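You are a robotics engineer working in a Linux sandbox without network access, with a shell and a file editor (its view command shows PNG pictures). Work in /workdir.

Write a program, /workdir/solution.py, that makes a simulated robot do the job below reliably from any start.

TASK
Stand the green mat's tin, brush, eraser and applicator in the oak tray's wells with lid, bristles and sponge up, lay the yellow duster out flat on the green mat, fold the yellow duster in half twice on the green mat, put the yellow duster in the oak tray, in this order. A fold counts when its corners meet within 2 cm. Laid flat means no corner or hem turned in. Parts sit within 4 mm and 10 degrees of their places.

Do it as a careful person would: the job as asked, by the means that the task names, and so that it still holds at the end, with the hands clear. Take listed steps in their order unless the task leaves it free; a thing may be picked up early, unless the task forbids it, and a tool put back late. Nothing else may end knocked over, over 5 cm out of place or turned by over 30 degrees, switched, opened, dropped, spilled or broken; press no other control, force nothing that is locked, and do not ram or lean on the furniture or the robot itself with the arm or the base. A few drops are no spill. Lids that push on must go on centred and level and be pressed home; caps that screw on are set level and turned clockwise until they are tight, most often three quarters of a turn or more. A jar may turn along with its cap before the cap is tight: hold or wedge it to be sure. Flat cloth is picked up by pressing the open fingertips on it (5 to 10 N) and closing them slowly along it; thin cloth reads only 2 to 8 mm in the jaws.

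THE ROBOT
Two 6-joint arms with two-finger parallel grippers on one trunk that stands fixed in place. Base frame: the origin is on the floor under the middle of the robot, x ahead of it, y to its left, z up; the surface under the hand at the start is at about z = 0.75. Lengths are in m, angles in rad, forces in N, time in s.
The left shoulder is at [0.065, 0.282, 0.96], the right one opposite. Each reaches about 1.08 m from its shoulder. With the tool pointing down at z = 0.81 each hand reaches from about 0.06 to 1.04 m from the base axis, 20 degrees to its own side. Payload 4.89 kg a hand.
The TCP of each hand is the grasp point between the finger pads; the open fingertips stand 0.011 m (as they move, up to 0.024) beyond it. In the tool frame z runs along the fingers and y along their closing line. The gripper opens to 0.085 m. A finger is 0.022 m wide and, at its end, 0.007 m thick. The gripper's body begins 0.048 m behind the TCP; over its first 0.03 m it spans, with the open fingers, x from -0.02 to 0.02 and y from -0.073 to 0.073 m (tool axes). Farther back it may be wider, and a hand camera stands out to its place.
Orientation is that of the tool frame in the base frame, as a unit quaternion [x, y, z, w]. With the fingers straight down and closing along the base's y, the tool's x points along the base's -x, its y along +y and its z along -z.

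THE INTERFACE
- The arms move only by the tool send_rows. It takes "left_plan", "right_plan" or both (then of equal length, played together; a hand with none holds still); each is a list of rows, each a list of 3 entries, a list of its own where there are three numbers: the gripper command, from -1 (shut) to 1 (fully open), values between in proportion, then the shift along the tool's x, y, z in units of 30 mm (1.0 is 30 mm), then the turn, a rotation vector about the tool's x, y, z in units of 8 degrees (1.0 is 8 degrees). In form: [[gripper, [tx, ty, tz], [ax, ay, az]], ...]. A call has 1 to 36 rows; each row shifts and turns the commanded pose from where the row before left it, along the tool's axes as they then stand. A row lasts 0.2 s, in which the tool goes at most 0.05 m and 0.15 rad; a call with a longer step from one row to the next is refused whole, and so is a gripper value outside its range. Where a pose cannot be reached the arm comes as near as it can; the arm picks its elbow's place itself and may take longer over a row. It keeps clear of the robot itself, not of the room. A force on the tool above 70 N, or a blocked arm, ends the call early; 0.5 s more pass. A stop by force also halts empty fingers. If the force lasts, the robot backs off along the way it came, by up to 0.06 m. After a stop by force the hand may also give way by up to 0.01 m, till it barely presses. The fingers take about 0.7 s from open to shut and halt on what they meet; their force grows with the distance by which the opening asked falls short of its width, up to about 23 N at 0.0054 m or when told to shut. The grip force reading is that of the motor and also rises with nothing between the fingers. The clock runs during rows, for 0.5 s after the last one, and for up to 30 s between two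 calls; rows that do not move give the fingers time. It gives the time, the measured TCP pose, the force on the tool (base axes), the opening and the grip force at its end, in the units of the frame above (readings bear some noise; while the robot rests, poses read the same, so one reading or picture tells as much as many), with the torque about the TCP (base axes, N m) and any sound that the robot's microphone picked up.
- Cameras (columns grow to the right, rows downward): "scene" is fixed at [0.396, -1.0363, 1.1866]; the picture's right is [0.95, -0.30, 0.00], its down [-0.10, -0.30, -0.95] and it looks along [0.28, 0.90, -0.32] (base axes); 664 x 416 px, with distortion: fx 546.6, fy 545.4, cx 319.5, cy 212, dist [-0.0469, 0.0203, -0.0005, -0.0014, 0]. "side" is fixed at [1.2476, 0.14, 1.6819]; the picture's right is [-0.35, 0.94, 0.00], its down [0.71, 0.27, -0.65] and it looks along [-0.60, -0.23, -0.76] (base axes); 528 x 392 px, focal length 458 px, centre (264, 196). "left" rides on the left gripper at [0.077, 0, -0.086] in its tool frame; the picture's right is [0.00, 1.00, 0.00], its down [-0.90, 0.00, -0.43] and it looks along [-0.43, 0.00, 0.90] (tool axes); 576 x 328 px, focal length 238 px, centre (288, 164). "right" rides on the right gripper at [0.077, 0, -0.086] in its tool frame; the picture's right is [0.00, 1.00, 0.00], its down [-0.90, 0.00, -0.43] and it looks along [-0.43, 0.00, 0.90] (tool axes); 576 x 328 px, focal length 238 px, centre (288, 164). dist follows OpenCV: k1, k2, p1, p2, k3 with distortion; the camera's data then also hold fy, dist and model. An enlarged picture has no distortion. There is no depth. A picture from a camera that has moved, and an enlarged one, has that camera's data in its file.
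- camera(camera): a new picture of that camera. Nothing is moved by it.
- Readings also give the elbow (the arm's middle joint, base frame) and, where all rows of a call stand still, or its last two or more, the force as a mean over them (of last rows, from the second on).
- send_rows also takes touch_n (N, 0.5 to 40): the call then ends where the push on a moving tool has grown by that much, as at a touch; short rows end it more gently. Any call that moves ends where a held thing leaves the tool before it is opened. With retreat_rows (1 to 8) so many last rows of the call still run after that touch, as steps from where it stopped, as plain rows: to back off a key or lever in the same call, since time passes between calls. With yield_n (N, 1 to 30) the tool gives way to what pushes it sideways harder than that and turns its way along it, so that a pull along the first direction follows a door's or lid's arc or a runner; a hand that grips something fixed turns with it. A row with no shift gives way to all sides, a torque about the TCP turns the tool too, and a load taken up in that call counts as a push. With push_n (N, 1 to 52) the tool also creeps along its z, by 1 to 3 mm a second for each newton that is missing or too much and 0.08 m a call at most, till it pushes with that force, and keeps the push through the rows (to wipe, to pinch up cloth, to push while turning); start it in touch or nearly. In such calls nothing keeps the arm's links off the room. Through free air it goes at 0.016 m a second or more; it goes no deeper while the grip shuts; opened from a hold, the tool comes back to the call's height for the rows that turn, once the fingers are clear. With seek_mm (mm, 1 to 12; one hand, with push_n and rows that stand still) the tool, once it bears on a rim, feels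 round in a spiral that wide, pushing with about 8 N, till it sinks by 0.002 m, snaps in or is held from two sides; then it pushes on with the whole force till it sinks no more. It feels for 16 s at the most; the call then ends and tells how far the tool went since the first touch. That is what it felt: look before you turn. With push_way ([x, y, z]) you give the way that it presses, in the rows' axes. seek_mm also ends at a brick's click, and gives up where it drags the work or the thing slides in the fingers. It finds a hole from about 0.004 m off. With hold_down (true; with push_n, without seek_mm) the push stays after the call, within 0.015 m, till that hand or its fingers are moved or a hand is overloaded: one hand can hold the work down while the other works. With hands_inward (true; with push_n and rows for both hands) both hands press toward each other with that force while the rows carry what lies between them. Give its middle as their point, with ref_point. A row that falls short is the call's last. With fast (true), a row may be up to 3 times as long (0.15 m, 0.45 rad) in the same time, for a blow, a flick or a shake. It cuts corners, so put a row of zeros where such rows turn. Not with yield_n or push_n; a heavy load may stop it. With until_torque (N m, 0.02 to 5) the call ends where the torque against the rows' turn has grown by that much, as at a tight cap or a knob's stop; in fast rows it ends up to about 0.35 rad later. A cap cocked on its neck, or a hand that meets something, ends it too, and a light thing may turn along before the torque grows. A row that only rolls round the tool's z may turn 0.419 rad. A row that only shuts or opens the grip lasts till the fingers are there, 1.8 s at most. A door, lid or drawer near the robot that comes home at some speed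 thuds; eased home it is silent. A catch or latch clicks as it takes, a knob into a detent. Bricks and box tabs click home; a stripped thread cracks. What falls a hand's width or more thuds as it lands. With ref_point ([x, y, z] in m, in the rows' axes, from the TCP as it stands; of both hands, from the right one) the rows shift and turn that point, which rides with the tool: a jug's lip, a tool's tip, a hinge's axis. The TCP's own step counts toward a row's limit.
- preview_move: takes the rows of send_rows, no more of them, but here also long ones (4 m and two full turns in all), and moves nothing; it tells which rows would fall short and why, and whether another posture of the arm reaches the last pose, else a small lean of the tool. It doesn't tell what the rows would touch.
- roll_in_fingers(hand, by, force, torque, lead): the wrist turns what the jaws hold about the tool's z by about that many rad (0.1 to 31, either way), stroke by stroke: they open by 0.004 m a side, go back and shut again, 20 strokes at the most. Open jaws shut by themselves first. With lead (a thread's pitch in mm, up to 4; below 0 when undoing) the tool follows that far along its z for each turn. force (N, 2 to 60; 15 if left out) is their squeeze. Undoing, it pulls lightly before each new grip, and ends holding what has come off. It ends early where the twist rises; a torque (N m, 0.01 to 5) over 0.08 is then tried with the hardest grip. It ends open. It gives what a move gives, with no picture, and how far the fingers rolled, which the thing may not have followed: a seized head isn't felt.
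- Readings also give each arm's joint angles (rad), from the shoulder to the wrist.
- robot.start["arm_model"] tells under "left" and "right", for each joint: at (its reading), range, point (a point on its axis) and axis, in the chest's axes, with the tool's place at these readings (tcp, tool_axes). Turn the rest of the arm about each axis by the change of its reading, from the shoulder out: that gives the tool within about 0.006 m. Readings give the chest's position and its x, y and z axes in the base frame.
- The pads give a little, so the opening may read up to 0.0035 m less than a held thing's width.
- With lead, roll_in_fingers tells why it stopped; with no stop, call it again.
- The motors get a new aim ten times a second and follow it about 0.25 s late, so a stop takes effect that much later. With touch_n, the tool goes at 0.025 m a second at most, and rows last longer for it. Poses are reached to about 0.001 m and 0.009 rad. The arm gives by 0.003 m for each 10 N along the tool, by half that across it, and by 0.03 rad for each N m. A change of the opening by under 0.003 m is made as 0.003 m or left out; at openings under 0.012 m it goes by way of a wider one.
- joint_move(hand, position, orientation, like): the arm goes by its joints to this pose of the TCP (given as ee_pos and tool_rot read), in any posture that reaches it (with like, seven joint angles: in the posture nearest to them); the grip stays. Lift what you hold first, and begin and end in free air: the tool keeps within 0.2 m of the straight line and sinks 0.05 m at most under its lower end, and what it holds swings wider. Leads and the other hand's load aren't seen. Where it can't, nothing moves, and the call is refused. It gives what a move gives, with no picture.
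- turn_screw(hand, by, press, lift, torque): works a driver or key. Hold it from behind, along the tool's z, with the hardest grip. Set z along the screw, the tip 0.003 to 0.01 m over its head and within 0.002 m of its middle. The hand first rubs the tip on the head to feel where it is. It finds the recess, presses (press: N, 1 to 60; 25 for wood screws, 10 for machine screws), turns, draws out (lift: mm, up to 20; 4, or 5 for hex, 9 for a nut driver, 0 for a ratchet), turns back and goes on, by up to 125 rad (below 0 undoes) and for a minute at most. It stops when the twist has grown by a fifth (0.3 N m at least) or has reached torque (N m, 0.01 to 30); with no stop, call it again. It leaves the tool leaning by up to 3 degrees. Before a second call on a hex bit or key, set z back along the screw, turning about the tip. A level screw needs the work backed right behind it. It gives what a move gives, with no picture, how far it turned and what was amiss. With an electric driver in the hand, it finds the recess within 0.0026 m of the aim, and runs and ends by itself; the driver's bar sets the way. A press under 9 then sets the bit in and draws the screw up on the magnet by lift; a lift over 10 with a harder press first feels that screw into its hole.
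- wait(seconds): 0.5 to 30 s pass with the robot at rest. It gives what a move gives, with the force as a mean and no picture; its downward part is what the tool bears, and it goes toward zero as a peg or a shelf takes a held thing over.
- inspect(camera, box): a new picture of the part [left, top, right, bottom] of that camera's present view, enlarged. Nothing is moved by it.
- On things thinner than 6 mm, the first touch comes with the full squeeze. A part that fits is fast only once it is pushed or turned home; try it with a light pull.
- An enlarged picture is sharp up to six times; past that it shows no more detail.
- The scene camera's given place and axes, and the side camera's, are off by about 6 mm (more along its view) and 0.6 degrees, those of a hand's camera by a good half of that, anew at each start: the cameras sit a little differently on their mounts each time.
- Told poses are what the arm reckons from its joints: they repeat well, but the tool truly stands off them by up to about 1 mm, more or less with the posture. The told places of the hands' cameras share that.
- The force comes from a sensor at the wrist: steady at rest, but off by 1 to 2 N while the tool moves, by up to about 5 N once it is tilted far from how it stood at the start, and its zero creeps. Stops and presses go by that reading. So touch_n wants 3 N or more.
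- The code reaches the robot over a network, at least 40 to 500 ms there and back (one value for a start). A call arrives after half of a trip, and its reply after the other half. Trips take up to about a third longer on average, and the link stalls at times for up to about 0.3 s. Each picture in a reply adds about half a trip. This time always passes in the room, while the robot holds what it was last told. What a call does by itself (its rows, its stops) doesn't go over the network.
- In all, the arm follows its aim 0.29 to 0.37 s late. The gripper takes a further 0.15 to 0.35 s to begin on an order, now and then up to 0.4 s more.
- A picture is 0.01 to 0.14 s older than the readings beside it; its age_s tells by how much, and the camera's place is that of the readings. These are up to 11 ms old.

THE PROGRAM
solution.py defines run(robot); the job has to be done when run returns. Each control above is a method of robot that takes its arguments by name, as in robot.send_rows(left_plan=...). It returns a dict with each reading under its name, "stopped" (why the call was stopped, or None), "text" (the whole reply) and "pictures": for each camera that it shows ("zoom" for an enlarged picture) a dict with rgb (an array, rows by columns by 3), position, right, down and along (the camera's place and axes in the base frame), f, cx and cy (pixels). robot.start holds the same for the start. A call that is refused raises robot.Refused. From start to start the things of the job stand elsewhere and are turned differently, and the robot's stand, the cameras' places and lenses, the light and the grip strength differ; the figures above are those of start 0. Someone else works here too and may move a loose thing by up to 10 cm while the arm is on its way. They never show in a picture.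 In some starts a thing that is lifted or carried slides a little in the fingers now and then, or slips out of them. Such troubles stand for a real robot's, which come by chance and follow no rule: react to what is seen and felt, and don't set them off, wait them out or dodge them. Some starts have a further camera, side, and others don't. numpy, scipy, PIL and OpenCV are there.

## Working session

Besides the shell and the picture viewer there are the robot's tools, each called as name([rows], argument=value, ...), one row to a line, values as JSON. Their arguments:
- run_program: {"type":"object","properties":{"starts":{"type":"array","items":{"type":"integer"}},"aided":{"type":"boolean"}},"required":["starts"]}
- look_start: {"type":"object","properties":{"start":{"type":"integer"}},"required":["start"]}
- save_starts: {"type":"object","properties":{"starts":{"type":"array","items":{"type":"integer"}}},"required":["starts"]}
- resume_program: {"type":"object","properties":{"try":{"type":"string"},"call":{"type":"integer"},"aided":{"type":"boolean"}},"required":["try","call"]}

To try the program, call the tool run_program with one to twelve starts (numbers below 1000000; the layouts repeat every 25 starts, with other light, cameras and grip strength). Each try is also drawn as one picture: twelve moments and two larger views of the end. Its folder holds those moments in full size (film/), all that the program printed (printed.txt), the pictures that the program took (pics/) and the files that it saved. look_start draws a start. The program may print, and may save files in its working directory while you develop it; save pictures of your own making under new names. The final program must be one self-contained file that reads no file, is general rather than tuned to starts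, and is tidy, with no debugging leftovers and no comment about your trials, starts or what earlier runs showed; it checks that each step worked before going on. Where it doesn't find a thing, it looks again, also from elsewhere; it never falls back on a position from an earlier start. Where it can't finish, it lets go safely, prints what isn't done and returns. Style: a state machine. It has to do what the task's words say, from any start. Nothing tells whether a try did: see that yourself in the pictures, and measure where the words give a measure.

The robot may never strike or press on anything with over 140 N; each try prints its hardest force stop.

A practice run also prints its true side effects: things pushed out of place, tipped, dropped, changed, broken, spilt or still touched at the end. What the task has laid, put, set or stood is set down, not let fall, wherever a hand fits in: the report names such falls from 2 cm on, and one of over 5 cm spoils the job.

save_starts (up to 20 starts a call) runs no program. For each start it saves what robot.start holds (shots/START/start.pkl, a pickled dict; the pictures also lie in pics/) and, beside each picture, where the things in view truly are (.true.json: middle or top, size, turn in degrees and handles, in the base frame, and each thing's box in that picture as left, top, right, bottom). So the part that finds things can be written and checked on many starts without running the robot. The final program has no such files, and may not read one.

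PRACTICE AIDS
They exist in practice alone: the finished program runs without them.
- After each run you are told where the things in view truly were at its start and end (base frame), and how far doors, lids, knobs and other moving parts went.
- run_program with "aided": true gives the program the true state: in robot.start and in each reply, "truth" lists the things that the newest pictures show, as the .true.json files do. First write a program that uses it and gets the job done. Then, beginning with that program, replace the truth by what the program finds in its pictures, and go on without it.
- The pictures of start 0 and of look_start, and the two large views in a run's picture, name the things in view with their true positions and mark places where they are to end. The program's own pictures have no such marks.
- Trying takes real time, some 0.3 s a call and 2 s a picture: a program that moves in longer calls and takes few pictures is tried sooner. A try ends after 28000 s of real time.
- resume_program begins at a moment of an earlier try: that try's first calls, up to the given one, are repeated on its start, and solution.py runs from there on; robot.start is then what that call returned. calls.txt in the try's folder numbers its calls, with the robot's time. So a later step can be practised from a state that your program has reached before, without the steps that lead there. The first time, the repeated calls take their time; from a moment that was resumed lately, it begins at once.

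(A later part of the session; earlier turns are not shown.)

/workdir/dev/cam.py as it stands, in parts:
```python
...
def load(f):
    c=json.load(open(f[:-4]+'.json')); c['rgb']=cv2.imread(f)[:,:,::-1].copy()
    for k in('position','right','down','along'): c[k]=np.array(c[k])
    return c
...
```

```bash
cd /workdir/dev; cat x.py dbg.py build.py off.py pic.py mont.py
```

```text
import sys, os, time
from p1_motion import *
from dbg import *
MAT=0.759
P=lambda h,x,y,z,yaw=0,lean=(0,0):(np.array([x,y,z]),reaching(h,np.array([x,y,z]),yaw,lean))
def near_yaw(h,g,yaw):
    a=heading(outward(h,g)); return a+wrap(yaw-a,math.pi)
def pinch(r,grips,gap=0.035,push=7,n=4,z=MAT):
    """grips: hand->(xy,yaw)"""
    r.play(r.route({h:[P(h,*g,0.83,y)] for h,(g,y) in grips.items()}),{h:[gap] for h in grips})
    r.play(r.route({h:[P(h,*g,z+fingertip(gap)+0.001,y)] for h,(g,y) in grips.items()},0.015))
    for h in grips:
        gaps=[gap]*2+list(np.linspace(gap,0,n+1)[1:])
        r.play({h:[r.aim[h]]*len(gaps)},{h:gaps},push_n=push); print('pinch',h,r.force(h),r.pose(h)[0],r.gap(h))
def arch(h,a,b,yaw,peak,z0,z1,n=20,lean=(0,0)):
    out=[]
    for k in range(1,n+1):
        t=k/n; s=(1-math.cos(math.pi*t))/2*0.5+t*0.5
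        xy=a+(b-a)*s; z=z0+(z1-z0)*s+peak*math.sin(math.pi*s)**0.9
        out.append(P(h,*xy,z,yaw,np.array(lean)*s))
    return out
def park(r,look=(0.62,-0.33,1.08)):
    r.play(r.route({h:[(r.aim[h][0]*[1,1,0]+[0,0,max(0.86,r.aim[h][0][2])],r.aim[h][1])] for h in HANDS}))
    r.play(r.route({'left':[P('left',0.5,0.1,1.0)],'right':[P('right',*look)]}),{h:[OPEN] for h in HANDS})
def pinch2(r,grips,gap=0.04,bite=0.028,push=7,n=3,z=MAT,side=0.012):
    """grips: hand->(point on hem, inward dir). inner finger pad face at `bite` inside hem; stays still."""
    Y={}; S={}
    for h,(e,d) in grips.items():
        Y[h]=near_yaw(h,e,heading(d)-math.pi/2); S[h]=e+d*bite
    r.play(r.route({h:[P(h,*(S[h]-grips[h][1]*gap/2),0.82,Y[h])] for h in grips}),{h:[gap] for h in grips})
    r.play(r.route({h:[P(h,*(S[h]-grips[h][1]*gap/2),z+fingertip(gap)+0.001,Y[h])] for h in grips},0.015))
    for h in grips:
        r.play({h:[r.aim[h]]*2},push_n=push)
        gaps=list(np.linspace(gap,0,n+1)[1:])+[0]*3
        p,R=r.aim[h]
        r.play({h:[(p+at(grips[h][1],0)*(gap-g)/2,R) for g in gaps]},{h:gaps},push_n=push); print('pinch',h,r.force(h),r.pose(h)[0],S[h],r.gap(h))
    return S,Y
def sides(C): print('   sides',[round(apart(C[i],C[i-1]),3) for i in range(4)],'diag %.3f %.3f'%(apart(C[0],C[2]),apart(C[1],C[3])))
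def aimcam(h,target,dist,az,el):
    a=at(along(az)*math.cos(el),-math.sin(el)); right=at(across(along(az)),0)*-1
    for sgn in (-1,1):
        y=right*sgn; dn=np.cross(a,y)
        z=a*math.cos(CAMERA_PITCH)-dn*math.sin(CAMERA_PITCH); x=np.cross(y,z); R=np.column_stack([x,y,z])
        p=np.array(target)-a*dist-R@CAMERA_AT
        if reachable(h,p,R): return p,R
def pinchb(r,grips,gap=0.036,push=7,n=3,z=MAT):
    """both hands at once; grips: hand->(xy,yaw)"""
    r.play(r.route({h:[P(h,*g,0.82,y)] for h,(g,y) in grips.items()}),{h:[gap] for h in grips})
    r.play(r.route({h:[P(h,*g,z+fingertip(gap)+0.001,y)] for h,(g,y) in grips.items()},0.015))
    gaps=[gap]*3+list(np.linspace(gap,0,n+1)[1:])
    r.play({h:[r.aim[h]]*len(gaps) for h in grips},{h:gaps for h in grips},push_n=push)
    for h in grips: print('pinch',h,r.force(h),r.pose(h)[0],r.gap(h))
def pair(c,z,th,half,yaws,lean=0,spread=(0,0)):
    u=along(th); v=across(u)
    return {h:P(h,*(np.array(c)+SIDE[h]*v*half),z,th+yaws[h],u*lean-SIDE[h]*v*spread[i]) for i,h in enumerate(HANDS)}
def run2(r,ps,step): r.play(r.route({h:[p[h] for p in ps] for h in HANDS},step))
def pinchl(r,grips,gap=0.04,push=7,n=3,z=MAT):
    """grips: hand->(xy,R)"""
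    T={h:(at(g,z+0.011*abs(R[2,0])+0.002)-R[:,2]*fingertip(gap),R) for h,(g,R) in grips.items()}
    r.play(r.route({h:[(p+[0,0,0.04],R)] for h,(p,R) in T.items()}),{h:[gap] for h in grips})
    r.play(r.route({h:[T[h]] for h in T},0.015))
    gaps=[gap]*3+list(np.linspace(gap,0,n+1)[1:])
    r.play({h:[r.aim[h]]*len(gaps) for h in grips},{h:gaps for h in grips},push_n=push)
    for h in grips: print('pinch',h,r.force(h),r.pose(h)[0],T[h][0].round(4),r.gap(h))
def shift(r,ds,step=0.02,hands=HANDS):
    r.play(r.route({h:[(r.aim[h][0]+d,r.aim[h][1]) for d in ds] for h in hands},step))
def edge(r,h,e,d,yaw,bite=0.04,gap=0.05,lam=0.07,push=7,n=10,share=1.0,z=MAT,extra=(0,0),last=0.0):
    """share=1: inner finger still, 0: centred"""
    e=np.array(e,float); d=unit(d); R=tool(yaw,d*lam+np.array(extra))
    c=e+d*(bite-gap/2)
    p=at(c,z+(gap/2+0.007)*math.sin(lam)+0.011*abs(R[2,0])+0.003)-R[:,2]*fingertip(gap)
    r.go(h,(p+[0,0,0.04],R),gap=gap); r.go(h,(p,R),step=0.015)
    r.play({h:[r.aim[h]]*3},push_n=push); print('   torque',r.reply[h+'_torque'],r.force(h),r.pose(h)[0][2])
    gaps=list(np.linspace(gap,last,n+1)[1:])+[last]*3
    p,R=r.aim[h]
    r.play({h:[(p+at(d,0)*share*(gap-g)/2+UP*(fingertip(g)-fingertip(gap)-(gap-g)/2*math.sin(lam)),R) for g in gaps]},{h:gaps},push_n=push); g1=r.gap(h); print('   ',r.force(h))
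    p,R=r.aim[h]
    r.play({h:[(p+UP*0.004,R)]*3},{h:[0]})
    print('edge',h,r.pose(h)[0],g1,r.gap(h))
def zoom(r,h): r.robot.inspect(camera=h,box=[188,120,388,280])
def press(r,spots,gap=0.06,push=5,z=MAT,come=(0,0)):
    """spots: hand->(xy,yaw)"""
    zt=z+fingertip(gap); come=np.array(come)
    r.play(r.route({h:[P(h,*(np.array(g)-come),zt+0.05,y)] for h,(g,y) in spots.items()}),{h:[gap] for h in spots})
    r.play(r.route({h:[P(h,*(np.array(g)-come),zt+0.014,y),P(h,*g,zt+0.006,y),P(h,*g,zt+0.002,y)] for h,(g,y) in spots.items()},0.012))
    r.play({h:[r.aim[h]]*4 for h in spots},push_n=push)
    shift(r,[[0,0,0.05]],0.02,list(spots))
def spread(C): return round(max(apart(a,b) for a in C for b in C),3)
def fold2(r,h,x,yl,yr,land=0.052,lean=0.7,zend=0.774,opening=0.02,lam=0.04,push=4,out=([0,-0.04,0.015],[0,-0.05,0.08]),peak=0.95):
    edge(r,h,(x,yl),(0,-1),0,bite=0.04,gap=0.05,lam=lam,push=push,n=5)
    p,R=r.aim[h]; y0=p[1]; y1=yr+land
    def pose(y,z,lean):
        R=tool(0,(0,lean)); return (np.array([x,y,z])-R[:,2]*0.024,R)
    ym=(y0+y1)/2; rad=(y0-y1)/2
    way=[pose(ym+rad*math.cos(a),0.766+peak*rad*math.sin(a),-lam+(lean+lam)*a/math.pi) for a in np.linspace(0,math.pi,13)[1:]]
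    r.go(h,*way[:11],pose(y1,zend,lean),step=0.03); cl(r,'down')
    r.fingers([h],[opening]); cl(r,'open')
    shift(r,out,0.02,[h])
def carry(r,h,e,lam=0.025,push=7,bite=0.04):
    edge(r,h,e,(0,-1),0,bite=bite,gap=bite+0.01,lam=lam,push=push,n=5); cl(r,'pinched')
    def pose(x,y,z,lean,yaw):
        R=tool(yaw,(lean,0)); return (np.array([x,y,z])-R[:,2]*0.024,R)
    r.go(h,pose(e[0],e[1]-0.05,0.82,0,0),pose(e[0],e[1]-0.10,0.95,0,0),step=0.03); C=cl(r,'up','scene'); print(spread(C))
    Y=math.pi/2
    r.go(h,pose(0.89,0.025,0.95,0.3,Y),step=0.03); cl(r,'over','scene')
    r.go(h,pose(0.89,0.025,0.89,0.3,Y),pose(0.85,0.025,0.85,0.3,Y),pose(0.78,0.025,0.785,0.3,Y),pose(0.765,0.025,0.773,0.3,Y),step=0.02); cl(r,'down')
    r.fingers([h],[0.03])
    shift(r,[[-0.015,0,0.05],[-0.015,0,0.12]],0.02,[h])
    r.go(h,P(h,0.78,0.0,0.88,0.0,(0.1,0))); C=cl(r,'end','right'); print(spread(C))
import json, time, numpy as np, cv2, os
class Spy:
    """logs calls"""
    def __init__(s,robot):
        s._r=robot; s.start=robot.start; s.Refused=robot.Refused; s.n=0; s.f=open('log.txt','w'); s.truth={}; s.t0=time.time(); s._note(robot.start); s.time=robot.start.get('time',0)
    def _note(s,r):
        for t in r.get('truth',[]) or []:
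            if 'centre' in t: s.truth[t['name']]=t
        s.time=r.get('time',getattr(s,'time',0))
    def __getattr__(s,name):
        fn=getattr(s._r,name)
        def call(**kw):
            s.n+=1; t=time.time()
            r=fn(**kw); s._note(r)
            short={k:(len(v) if k.endswith('_plan') else v) for k,v in kw.items()}
            keys=[k for k in r if k not in('text','truth','pictures') and not any(x in k for x in('elbow','chest','allow','torque','tool_rot','angles'))]
            s.f.write(f'{s.n} {name} {short} real={time.time()-t:.1f} '+' '.join(f'{k}={r[k]}' for k in keys)+'\n'); s.f.flush()
            return r
        return call
    def thing(s,name):
        return next(t for n,t in s.truth.items() if name in n)
def cl(rig,tag,cam='side'):
    r=rig.robot.camera(camera=cam); t=rig.robot.thing('duster')
    print('%s [call %d t=%.0f]'%(tag,rig.robot.n,rig.robot.time), t['own_corners'],t['lies_open'],t['top_z'],'gaps',rig.gap('left'),rig.gap('right'))
    return np.array(t['own_corners'])
SPY=[None]
_init=Spy.__init__
def _reg(s,robot): _init(s,robot); SPY[0]=s
Spy.__init__=_reg
def _fmt(v):
    if isinstance(v,(float,np.floating)): return '%.4g'%v if abs(v)<100 else '%.1f'%v
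    if isinstance(v,(np.ndarray,list,tuple)): return '['+' '.join(_fmt(x) for x in v)+']'
    return str(v)
def note(*a):
    s=SPY[0]; line=(f'{s.n} t={s.time:.0f} ' if s else '')+' '.join(_fmt(v) for v in a)
    if s: open('notes.txt','a').write(line+'\n')
    else: print(line)
import sys,glob,re
final='final' in sys.argv
out=''
for f in sorted(glob.glob('/workdir/dev/p[0-9]*.py')):
    if 'p9' in f and len(sys.argv)>1 and not final: f='/workdir/dev/'+sys.argv[1]
    lines=[l for l in open(f) if '# build: drop' not in l and not(final and '# dbg' in l)]
    out+='\n\n'+''.join(lines).strip('\n')+'\n'
out=out.lstrip('\n')
if not final: out='import sys; sys.path.insert(0,"/workdir/dev")\nfrom dbg import *\n'+out
open('/workdir/solution.py','w').write(out); compile(out,'solution.py','exec'); print(len(out.splitlines()),'lines')
import json,cv2,numpy as np,glob,sys,time
np.set_printoptions(suppress=True,linewidth=170)
def data(f):
    c=json.load(open(f[:-4]+'.json')); c['rgb']=cv2.imread(f)[:,:,::-1].copy(); return c
def pics(run,pat='*'): return sorted(f for f in glob.glob(f'/workdir/runs/{run}/pics/{pat}.png'))
def show(ims,cols=3,w=520):
    out=[]
    for im in ims:
        im=np.clip(im,0,255).astype(np.uint8)
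        if im.ndim==2: im=np.dstack([im]*3)
        out.append(cv2.resize(im,(w,int(w*im.shape[0]/im.shape[1])),interpolation=cv2.INTER_AREA))
    H=max(i.shape[0] for i in out); out=[np.vstack([i,np.zeros((H-i.shape[0],w,3),np.uint8)]) for i in out]
    while len(out)%cols: out.append(out[0]*0)
    cv2.imwrite('/tmp/m.png',np.vstack([np.hstack(out[k:k+cols]) for k in range(0,len(out),cols)])[:,:,::-1])
def truth(s):
    T={}
    for f in glob.glob(f'/workdir/shots/{s%25}/pics/*.true.json'):
        for t in json.load(open(f))['things']:
            if 'centre' in t: T[t['name']]=t
            elif t['name']=='oak tray' and 'top' in t: T['m']=np.array(t['top'][:2])-[.108,.215]
    return T
KEYS=dict(tin='red dubbin tin',brush='goat-hair buffing brush',eraser='suede eraser',applicator='sponge-tipped applicator')
"""python3 dev/pic.py RUN CALL... -> paths of the pictures taken at those calls"""
import sys,glob,re
run=sys.argv[1]
fs=[f for f in sorted(glob.glob(f'/workdir/runs/{run}/pics/*.png'),key=lambda f:int(f.split('/')[-1].split('_')[0])) if '/000_' not in f]
calls=[int(l.split()[0]) for l in open(f'/workdir/runs/{run}/log.txt') if l.split()[1] in('camera','inspect')]
fs=fs[-len(calls):]
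for c in sys.argv[2:]:
    k=max(i for i,n in enumerate(calls) if n<=int(c)); print(fs[k])
import sys, cv2, numpy as np, os
def mont(files,out,cols=3,w=None):
    ims=[]
    for f in files:
        im=cv2.imread(f) if isinstance(f,str) else f
        if w: im=cv2.resize(im,(w,int(im.shape[0]*w/im.shape[1])),interpolation=cv2.INTER_AREA if w<im.shape[1] else cv2.INTER_CUBIC)
        if isinstance(f,str): cv2.putText(im,os.path.basename(f)[:-4],(3,14),0,0.5,(255,0,255),1)
        ims.append(im)
    H=max(i.shape[0] for i in ims); W=max(i.shape[1] for i in ims)
    rows=(len(ims)+cols-1)//cols
    M=np.zeros((rows*H,cols*W,3),np.uint8)
    for k,i in enumerate(ims): M[k//cols*H:k//cols*H+i.shape[0],k%cols*W:k%cols*W+i.shape[1]]=i
    cv2.imwrite(out,M)
if __name__=='__main__':
    mont(sys.argv[3:],'/tmp/m.png',int(sys.argv[1]),int(sys.argv[2]) or None)
```

```bash
cd /workdir; ls runs/026_start0/pics runs/032_start0/pics runs/033_start0/pics | tr '\n' ' '; python3 dev/mont.py 3 520 runs/026_start0/pics/141_zoom.png runs/026_start0/pics/154_zoom.png runs/032_start0/pics/142_zoom.png runs/032_start0/pics/160_right.png runs/032_start0/pics/173_right.png runs/032_start0/pics/180_right.png runs/032_start0/pics/197_right.png runs/012_start0/pics/124_right.png start0/pics/000_side.png
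```

```text
runs/026_start0/pics: 126_right.json 126_right.png 127_right.json 127_right.png 135_left.json 135_left.png 140_right.json 140_right.png 141_zoom.json 141_zoom.png 153_right.json 153_right.png 154_zoom.json 154_zoom.png  runs/032_start0/pics: 142_zoom.json 142_zoom.png 143_side.json 143_side.png 149_side.json 149_side.png 160_right.json 160_right.png 168_side.json 168_side.png 170_side.json 170_side.png 173_right.json 173_right.png 180_right.json 180_right.png 187_side.json 187_side.png 189_scene.json 189_scene.png 191_scene.json 191_scene.png 193_side.json 193_side.png 197_right.json 197_right.png  runs/033_start0/pics: 182_right.json 182_right.png 183_right.json 183_right.png 186_zoom.json 186_zoom.png 189_zoom.json 189_zoom.png 192_zoom.json 192_zoom.png 194_zoom.json 194_zoom.png 196_zoom.json 196_zoom.png 198_zoom.json 198_zoom.png 200_zoom.json 200_zoom.png 202_zoom.json 202_zoom.png 203_left.json 203_left.png 
```

View /tmp/m.png

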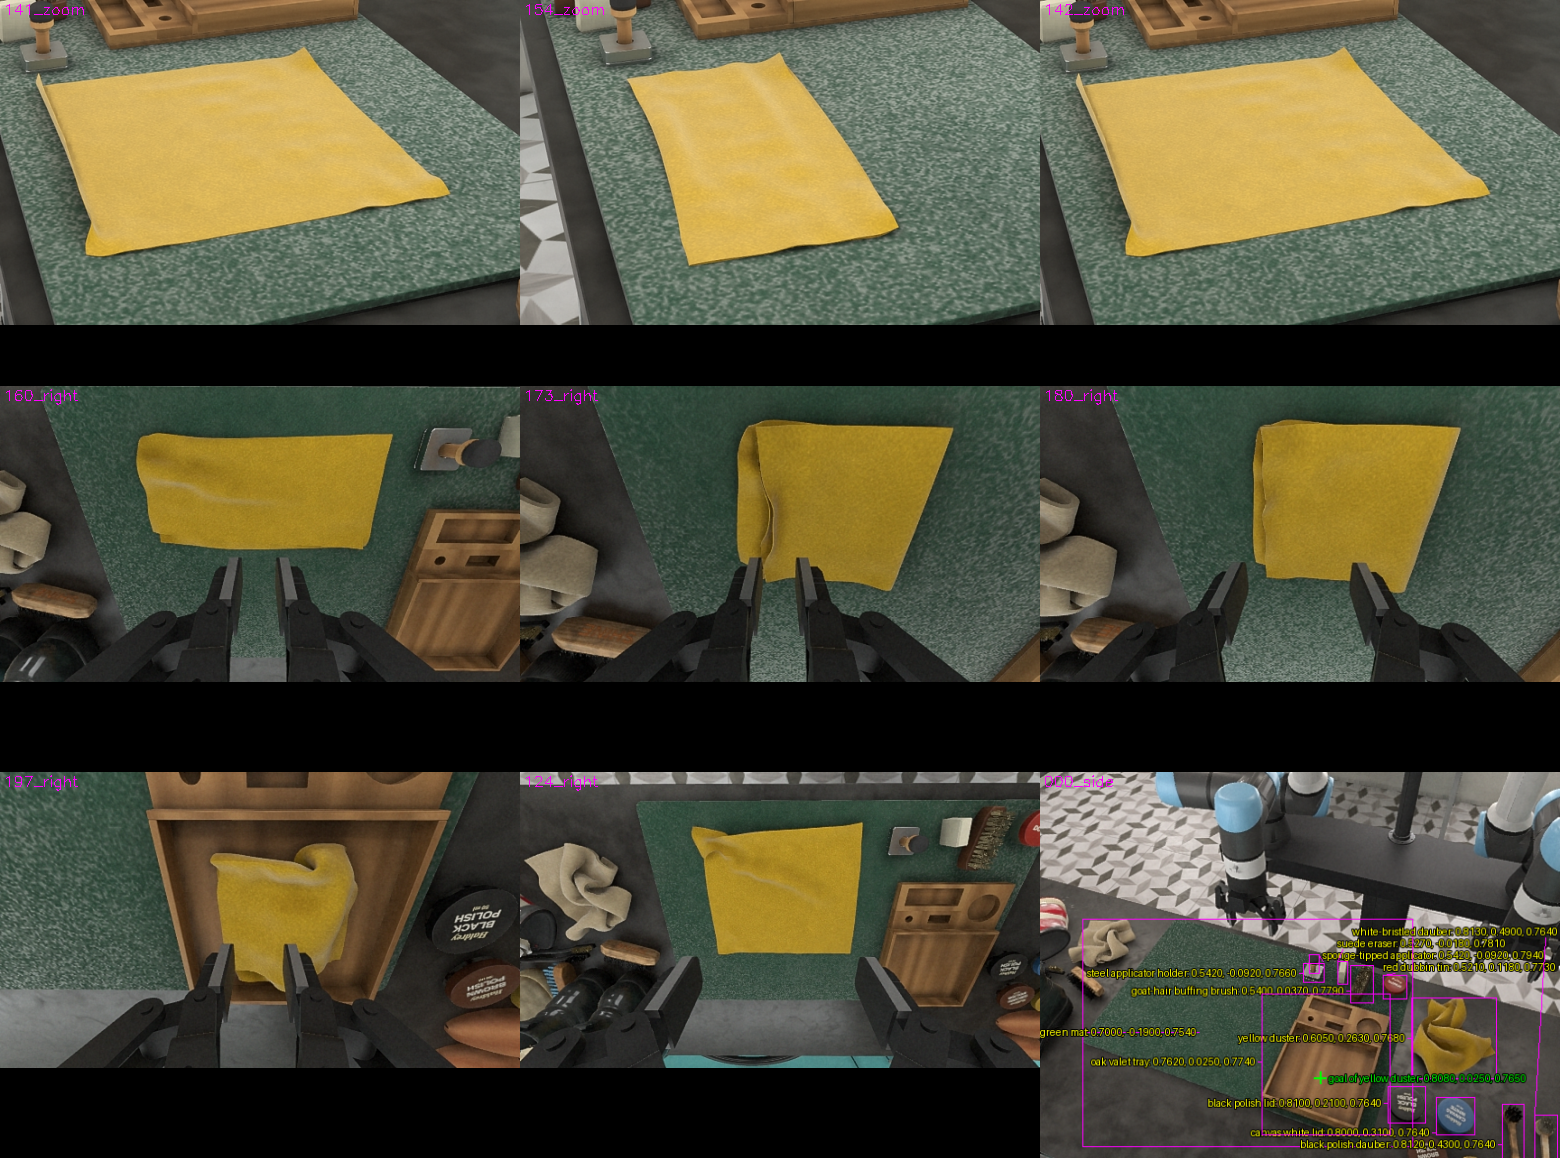

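```bash
cd /workdir; python3 - <<'E'
import json,glob
for f in sorted(glob.glob('shots/0/pics/*.true.json'))[:4]:
    for t in json.load(open(f))['things']:
        if 'duster' in t['name'] or 'green mat' in t['name']: print(f,t)
E
python3 dev/mont.py 3 520 runs/033_start0/pics/*zoom.png runs/033_start0/pics/183_right.png; ls runs/009_start0/pics runs/012_start0/pics runs/007_start0/pics runs/004_start0/pics | grep png | tr '\n' ' '; ls runs/012_start0
```

```text
shots/0/pics/000_left.true.json {'name': 'yellow duster', 'centre': [0.605, 0.263, 0.768], 'corners': [[0.73, 0.256, 0.761], [0.612, 0.379, 0.751], [0.503, 0.282, 0.759], [0.673, 0.194, 0.766]], 'top_z': 0.809, 'own_corners': [[0.503, 0.282, 0.759], [0.525, 0.203, 0.759], [0.692, 0.275, 0.751], [0.612, 0.379, 0.751]], 'lies_open': 0.28, 'box': [212, 17, 335, 172]}
shots/0/pics/000_left.true.json {'name': 'green mat', 'top': [0.7, -0.31, 0.759], 'size': [0.39, 0.42], 'yaw': 180.0}
shots/0/pics/000_left.true.json {'name': 'green mat', 'centre': [0.7, -0.19, 0.754], 'size': [0.7, 0.44, 0.009], 'yaw': -90.0, 'tilt': 0, 'foot_top_z': [0.75, 0.759], 'box': [0, 0, 218, 253]}
shots/0/pics/000_right.true.json {'name': 'yellow duster', 'centre': [0.605, 0.263, 0.768], 'corners': [[0.73, 0.256, 0.761], [0.612, 0.379, 0.751], [0.503, 0.282, 0.759], [0.673, 0.194, 0.766]], 'top_z': 0.809, 'own_corners': [[0.503, 0.282, 0.759], [0.525, 0.203, 0.759], [0.692, 0.275, 0.751], [0.612, 0.379, 0.751]], 'lies_open': 0.28, 'box': [553, 101, 576, 161]}
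shots/0/pics/000_right.true.json {'name': 'green mat', 'top': [0.7, -0.31, 0.759], 'size': [0.39, 0.42], 'yaw': 180.0}
shots/0/pics/000_right.true.json {'name': 'green mat', 'centre': [0.7, -0.19, 0.754], 'size': [0.7, 0.44, 0.009], 'yaw': -90.0, 'tilt': 0, 'foot_top_z': [0.75, 0.759], 'box': [0, 0, 576, 254]}
shots/0/pics/000_scene.true.json {'name': 'yellow duster', 'centre': [0.605, 0.263, 0.768], 'corners': [[0.73, 0.256, 0.761], [0.612, 0.379, 0.751], [0.503, 0.282, 0.759], [0.673, 0.194, 0.766]], 'top_z': 0.809, 'own_corners': [[0.503, 0.282, 0.759], [0.525, 0.203, 0.759], [0.692, 0.275, 0.751], [0.612, 0.379, 0.751]], 'lies_open': 0.28, 'box': [202, 190, 293, 219]}
shots/0/pics/000_scene.true.json {'name': 'green mat', 'top': [0.7, -0.31, 0.759], 'size': [0.39, 0.42], 'yaw': 180.0}
shots/0/pics/000_scene.true.json {'name': 'green mat', 'centre': [0.7, -0.19, 0.754], 'size': [0.7, 0.44, 0.009], 'yaw': -90.0, 'tilt': 0, 'foot_top_z': [0.75, 0.759], 'box': [199, 221, 569, 432]}
shots/0/pics/000_side.true.json {'name': 'yellow duster', 'centre': [0.605, 0.263, 0.768], 'corners': [[0.73, 0.256, 0.761], [0.612, 0.379, 0.751], [0.503, 0.282, 0.759], [0.673, 0.194, 0.766]], 'top_z': 0.809, 'own_corners': [[0.503, 0.282, 0.759], [0.525, 0.203, 0.759], [0.692, 0.275, 0.751], [0.612, 0.379, 0.751]], 'lies_open': 0.28, 'box': [377, 229, 463, 311]}
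shots/0/pics/000_side.true.json {'name': 'green mat', 'top': [0.7, -0.31, 0.759], 'size': [0.39, 0.42], 'yaw': 180.0}
shots/0/pics/000_side.true.json {'name': 'green mat', 'centre': [0.7, -0.19, 0.754], 'size': [0.7, 0.44, 0.009], 'yaw': -90.0, 'tilt': 0, 'foot_top_z': [0.75, 0.759], 'box': [43, 149, 378, 380]}
000_left.png 000_right.png 000_scene.png 000_side.png 022_side.png 024_left.png 027_left.png 030_left.png 032_side.png 033_left.png 035_side.png 036_scene.png 038_side.png 039_scene.png 040_right.png 041_left.png 043_side.png 045_side.png 047_side.png 050_side.png 052_side.png 053_right.png 055_side.png 056_right.png 059_side.png 060_right.png 038_scene.png 045_side.png 046_right.png 049_right.png 051_right.png 053_right.png 054_scene.png 057_side.png 058_scene.png 060_side.png 062_side.png 064_side.png 067_side.png 068_scene.png 069_right.png 070_right.png 073_side.png 076_side.png 078_side.png 083_right.png 086_right.png 089_right.png 091_right.png 092_side.png 099_right.png 100_right.png 109_side.png 112_side.png 114_side.png 115_scene.png 117_side.png 120_side.png 124_right.png calls.txt
film
film.png
log.txt
pics
printed.txt
solution.py
```

View /tmp/m.png

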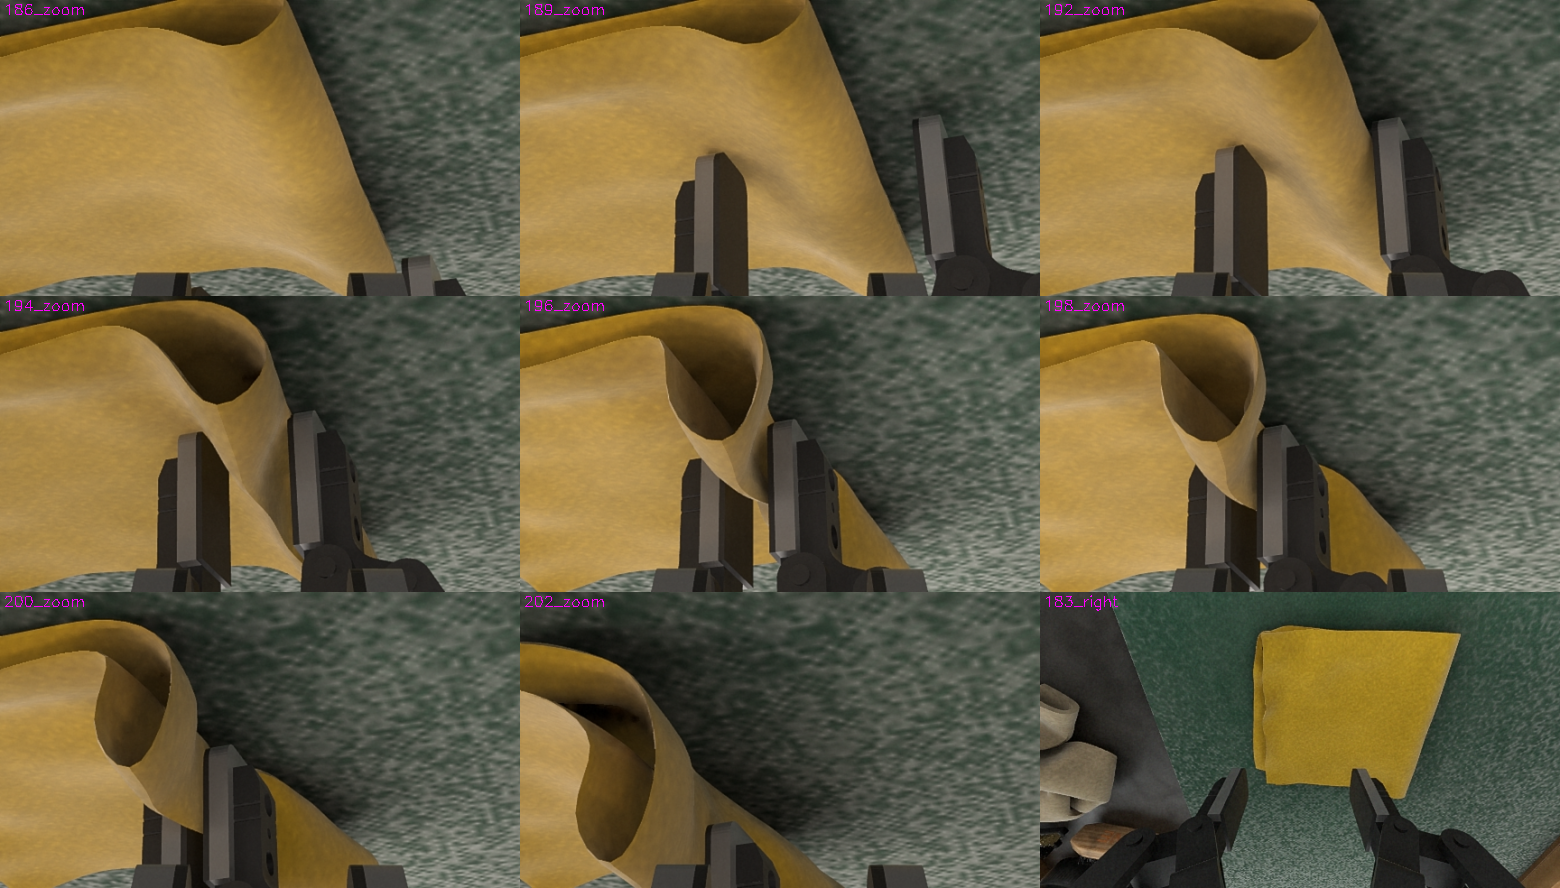

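```bash
cd /workdir; python3 dev/mont.py 3 520 runs/004_start0/pics/024_left.png runs/004_start0/pics/036_scene.png runs/007_start0/pics/046_right.png runs/007_start0/pics/051_right.png runs/007_start0/pics/053_right.png runs/007_start0/pics/069_right.png runs/007_start0/pics/068_scene.png runs/009_start0/pics/083_right.png runs/009_start0/pics/086_right.png runs/009_start0/pics/089_right.png runs/012_start0/pics/099_right.png runs/012_start0/pics/115_scene.png; for r in 004 007 009 012 015; do echo "== $r"; sed -n '/^def run/,$p' runs/${r}_start0/solution.py; done
```

```text
== 004
def run(robot):
    b=Bot(robot)
    def cl(tag):
        r=robot.camera(camera='side'); t=b.thing('duster',r); print(tag, t and (t['own_corners'],t['lies_open'],t['top_z'],t['centre']))
        return t
    b.move(right=([0.6,-0.35,0.80],down()))
    for g in (0.085,0.06,0.04,0.02,0.0):
        b.move(right=([0.6,-0.35,0.792],down()),grip=g); b.fingers([g],['right'])
        b.move(right=([0.6,-0.35,0.76],down()),step=0.003,kw=dict(touch_n=4))
        b.rep('right','touch %.3f'%g)
    b.move(right=([0.5,-0.35,1.0],down()),grip=0.085)
    t=cl('start')
    c=np.array(t['own_corners'][1]); d=np.array([0.8,0.55,0]); d/=np.linalg.norm(d)
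    yaw=math.atan2(d[1],d[0]); p=c+d*0.012
    b.move(left=([p[0],p[1],0.84],down(yaw)),grip=0.035)
    robot.camera(camera='left')
    b.move(left=([p[0],p[1],0.776],down(yaw)),step=0.015)
    robot.camera(camera='left')
    b.fingers([0.03,0.02,0.01,0,0,0],['left']); b.rep('left','shut')
    robot.camera(camera='left')
    b.move(left=([p[0],p[1],0.9],down(yaw)),step=0.03); b.rep('left','lift'); cl('lift')
    robot.camera(camera='left')
    b.move(left=([p[0],p[1],1.25],down(0)),step=0.04); b.rep('left','lift'); cl('hang')
    robot.camera(camera='scene')
    b.move(left=([0.6,-0.1,1.25],down(0)),right=([0.6,-0.45,1.05],down(math.pi/2,math.radians(60),math.pi/2)),step=0.03); b.rep('left','over'); cl('hang')
    robot.camera(camera='scene'); robot.camera(camera='right'); robot.camera(camera='left')
    for k in range(4):
        robot.wait(seconds=0.5); cl('wait')
    for k in range(1,4):
        b.move(left=([0.6,-0.1,1.25],down(k*math.pi/4))); cl('turn'); robot.camera(camera='right')
== 007
def run(robot):
    robot=Spy(robot); r=Rig(robot); r.asked['left']=0
    P=lambda h,x,y,z,yaw=0,lean=(0,0):(np.array([x,y,z]),reaching(h,np.array([x,y,z]),yaw,lean))
    R=level(0.6); print(R, posture('right',np.array([0.45,-0.25,0.92]),R))
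    r.go('right',P('right',0.5,-0.45,1.0,2.0),(np.array([0.5,-0.3,0.93]),level(0.6,0.3)))
    r.go('left',P('left',0.58,-0.05,1.29,0),step=0.025)
    robot.wait(seconds=2)
    C=cl(r,'hang'); robot.camera(camera='right')
    tip=C[3]; rad=unit(tip[:2]-r.pose('left')[0][:2])
    az0=heading(outward('right',tip)); az=az0+np.clip(wrap(heading(rad)+math.pi/2-az0,math.pi),-0.8,0.8)
    print('rad',heading(rad),'az',az)
    R=level(az,0.1); g=tip+UP*0.014-at(rad,0)*0.004
    r.go('right',(g-R[:,2]*0.10,R),gap=0.06); C=cl(r,'pre','right'); tip=C[3]; g=tip+UP*0.014-at(rad,0)*0.004
    r.go('right',(g-R[:,2]*0.005,R),step=0.03); cl(r,'at','right')
    r.fingers(['right'],[0]); cl(r,'shut','right'); cl(r,'shut','scene')
    # stretch
    d=unit([0.7,-0.7]); n=across(d); mid=np.array([0.68,-0.32]); half=0.182
    def both(c,z,half=half,lean=0.0):
        a,b=c-d*half,c+d*half
        return {'left':[P('left',*a,z,heading(d),d*lean)],'right':[P('right',*b,z,heading(d),-d*lean)]}
    w=both(mid-n*0.2,1.02,0.15)
    print([posture(h,*w[h][0]) for h in w])
    r.play(r.route(w,0.03)); cl(r,'up'); robot.camera(camera='scene')
    for hf in (0.17,0.18,0.185,0.19):
        r.play(r.route(both(mid-n*0.2,1.02,hf),0.01)); cl(r,'stretch %.3f'%hf); print(r.force('left'),r.force('right'))
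        if abs(r.force('left')[:2]@d)>1.5: break
    robot.camera(camera='scene'); robot.camera(camera='right')
== 009
def run(robot):
    robot=Spy(robot); r=Rig(robot); r.asked['left']=0; r.asked['right']=0
    P=lambda h,x,y,z,yaw=0,lean=(0,0):(np.array([x,y,z]),reaching(h,np.array([x,y,z]),yaw,lean))
    d=unit([0.7,-0.7]); n=across(d); mid=np.array([0.68,-0.32]); half=0.19
    def both(cs,half=half,lean=0.0):
        return {'left':[P('left',*(c-d*half),z,heading(d),d*lean) for c,z in cs],'right':[P('right',*(c+d*half),z,heading(d),-d*lean) for c,z in cs]}
    r.play(r.route(both([(mid+n*0.24,1.03)]),0.03)); cl(r,'over')
    r.play(r.route(both([(mid+n*0.24,0.985),(mid+n*0.03,0.82),(mid-n*0.0,0.79)]),0.015)); cl(r,'laid')
    r.fingers(HANDS,[0.025]); cl(r,'open')
    r.play(r.route(both([(mid,0.795)],0.24),0.015)); 
    r.play(r.route(both([(mid,0.9)],0.24)))
    r.play(r.route({'left':[P('left',0.5,0.1,1.0)],'right':[P('right',0.66,-0.32,1.1)]}))
    C=cl(r,'tri','right')
    # pinch apex, closing along the outward direction
    tip=C[0][:2]; o=unit(tip-mid)
    g=tip-o*0.012; yaw=heading(o)-math.pi/2; gap=0.035
    r.go('right',P('right',*g,0.80,yaw),gap=gap)
    r.go('right',P('right',*g,MAT+fingertip(gap)-0.002,yaw),step=0.008); print(r.force('right')); cl(r,'press','right')
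    gaps=list(np.linspace(gap,0,8))+[0,0]
    r.play({'right':[P('right',*g,MAT+fingertip(x)-0.002,yaw) for x in gaps]},{'right':gaps}); print(r.force('right')); cl(r,'shut','right')
    r.go('right',P('right',*(g-o*0.02),0.84,yaw),step=0.02); cl(r,'lift','right'); cl(r,'lift')
== 012
def run(robot):
    robot=Spy(robot); r=Rig(robot)
    C=cl(r,'flat','right')[:,:2]
    e=unit(C[0]-C[1]); d=across(e); d*=np.sign(d@(C[2]-C[1]))
    S,Y=pinch2(r,{'left':(C[1]+e*0.012,d),'right':(C[0]-e*0.012,d)},n=12); cl(r,'pinched')
    def both(cs,half):
        return {'left':[P('left',x,-0.30+half,z,-math.pi/2) for x,z in cs],'right':[P('right',x,-0.30-half,z,np.sign(Y['right'])*math.pi/2) for x,z in cs]}
    print(Y)
    r.play(r.route(both([(0.55,0.88),(0.68,1.07)],0.122),0.035)); C=cl(r,'hang'); sides(C)
    r.play(r.route(both([(0.80,1.07)],0.128),0.02)); C=cl(r,'hang'); sides(C); robot.camera(camera='scene'); print(r.force('left'),r.force('right'))
    r.play(r.route(both([(0.79,1.035),(0.60,0.83),(0.54,0.788)],0.128),0.015)); C=cl(r,'laid'); sides(C)
    r.fingers(HANDS,[0.02]); cl(r,'open')
    r.play(r.route(both([(0.52,0.83)],0.135),0.015))
    park(r,(0.58,-0.30,1.08)); C=cl(r,'flat','right'); sides(C)
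== 015
def run(robot):
    robot=Spy(robot); r=Rig(robot)
    C=cl(r,'flat','right')[:,:2]
    e=unit(C[3]-C[2]); d=across(e); d*=np.sign(d@(C[1]-C[2]))
    Y=-math.pi/2
    pinchb(r,{'left':(C[2]+e*0.013+d*0.015,Y),'right':(C[3]-e*0.013+d*0.015,Y)}); C=cl(r,'pinched','left'); cl(r,'pinched','right')
    def both(cs,half,lean=0):
        return {'left':[P('left',x,-0.30+half,z,Y,(lean,0)) for x,z in cs],'right':[P('right',x,-0.30-half,z,Y,(lean,0)) for x,z in cs]}
    r.play(r.route(both([(0.72,0.9),(0.72,1.10)],0.132),0.035)); C=cl(r,'hang'); sides(C); robot.inspect(camera='scene',box=[270,60,470,300])
    r.play(r.route(both([(0.82,1.09)],0.135),0.02)); C=cl(r,'hang','left'); sides(C); print(r.force('left'),r.force('right'))
    r.play(r.route(both([(0.81,1.045),(0.60,0.83),(0.55,0.79)],0.135),0.015)); C=cl(r,'laid','left'); sides(C); robot.inspect(camera='scene',box=[200,220,400,400])
    r.fingers(HANDS,[0.04]); cl(r,'open','left'); robot.inspect(camera='scene',box=[200,220,400,400])
    r.play(r.route(both([(0.51,0.83)],0.135),0.015))
    park(r,(0.58,-0.30,1.08)); C=cl(r,'flat','right'); sides(C); robot.inspect(camera='scene',box=[220,240,500,400])
```

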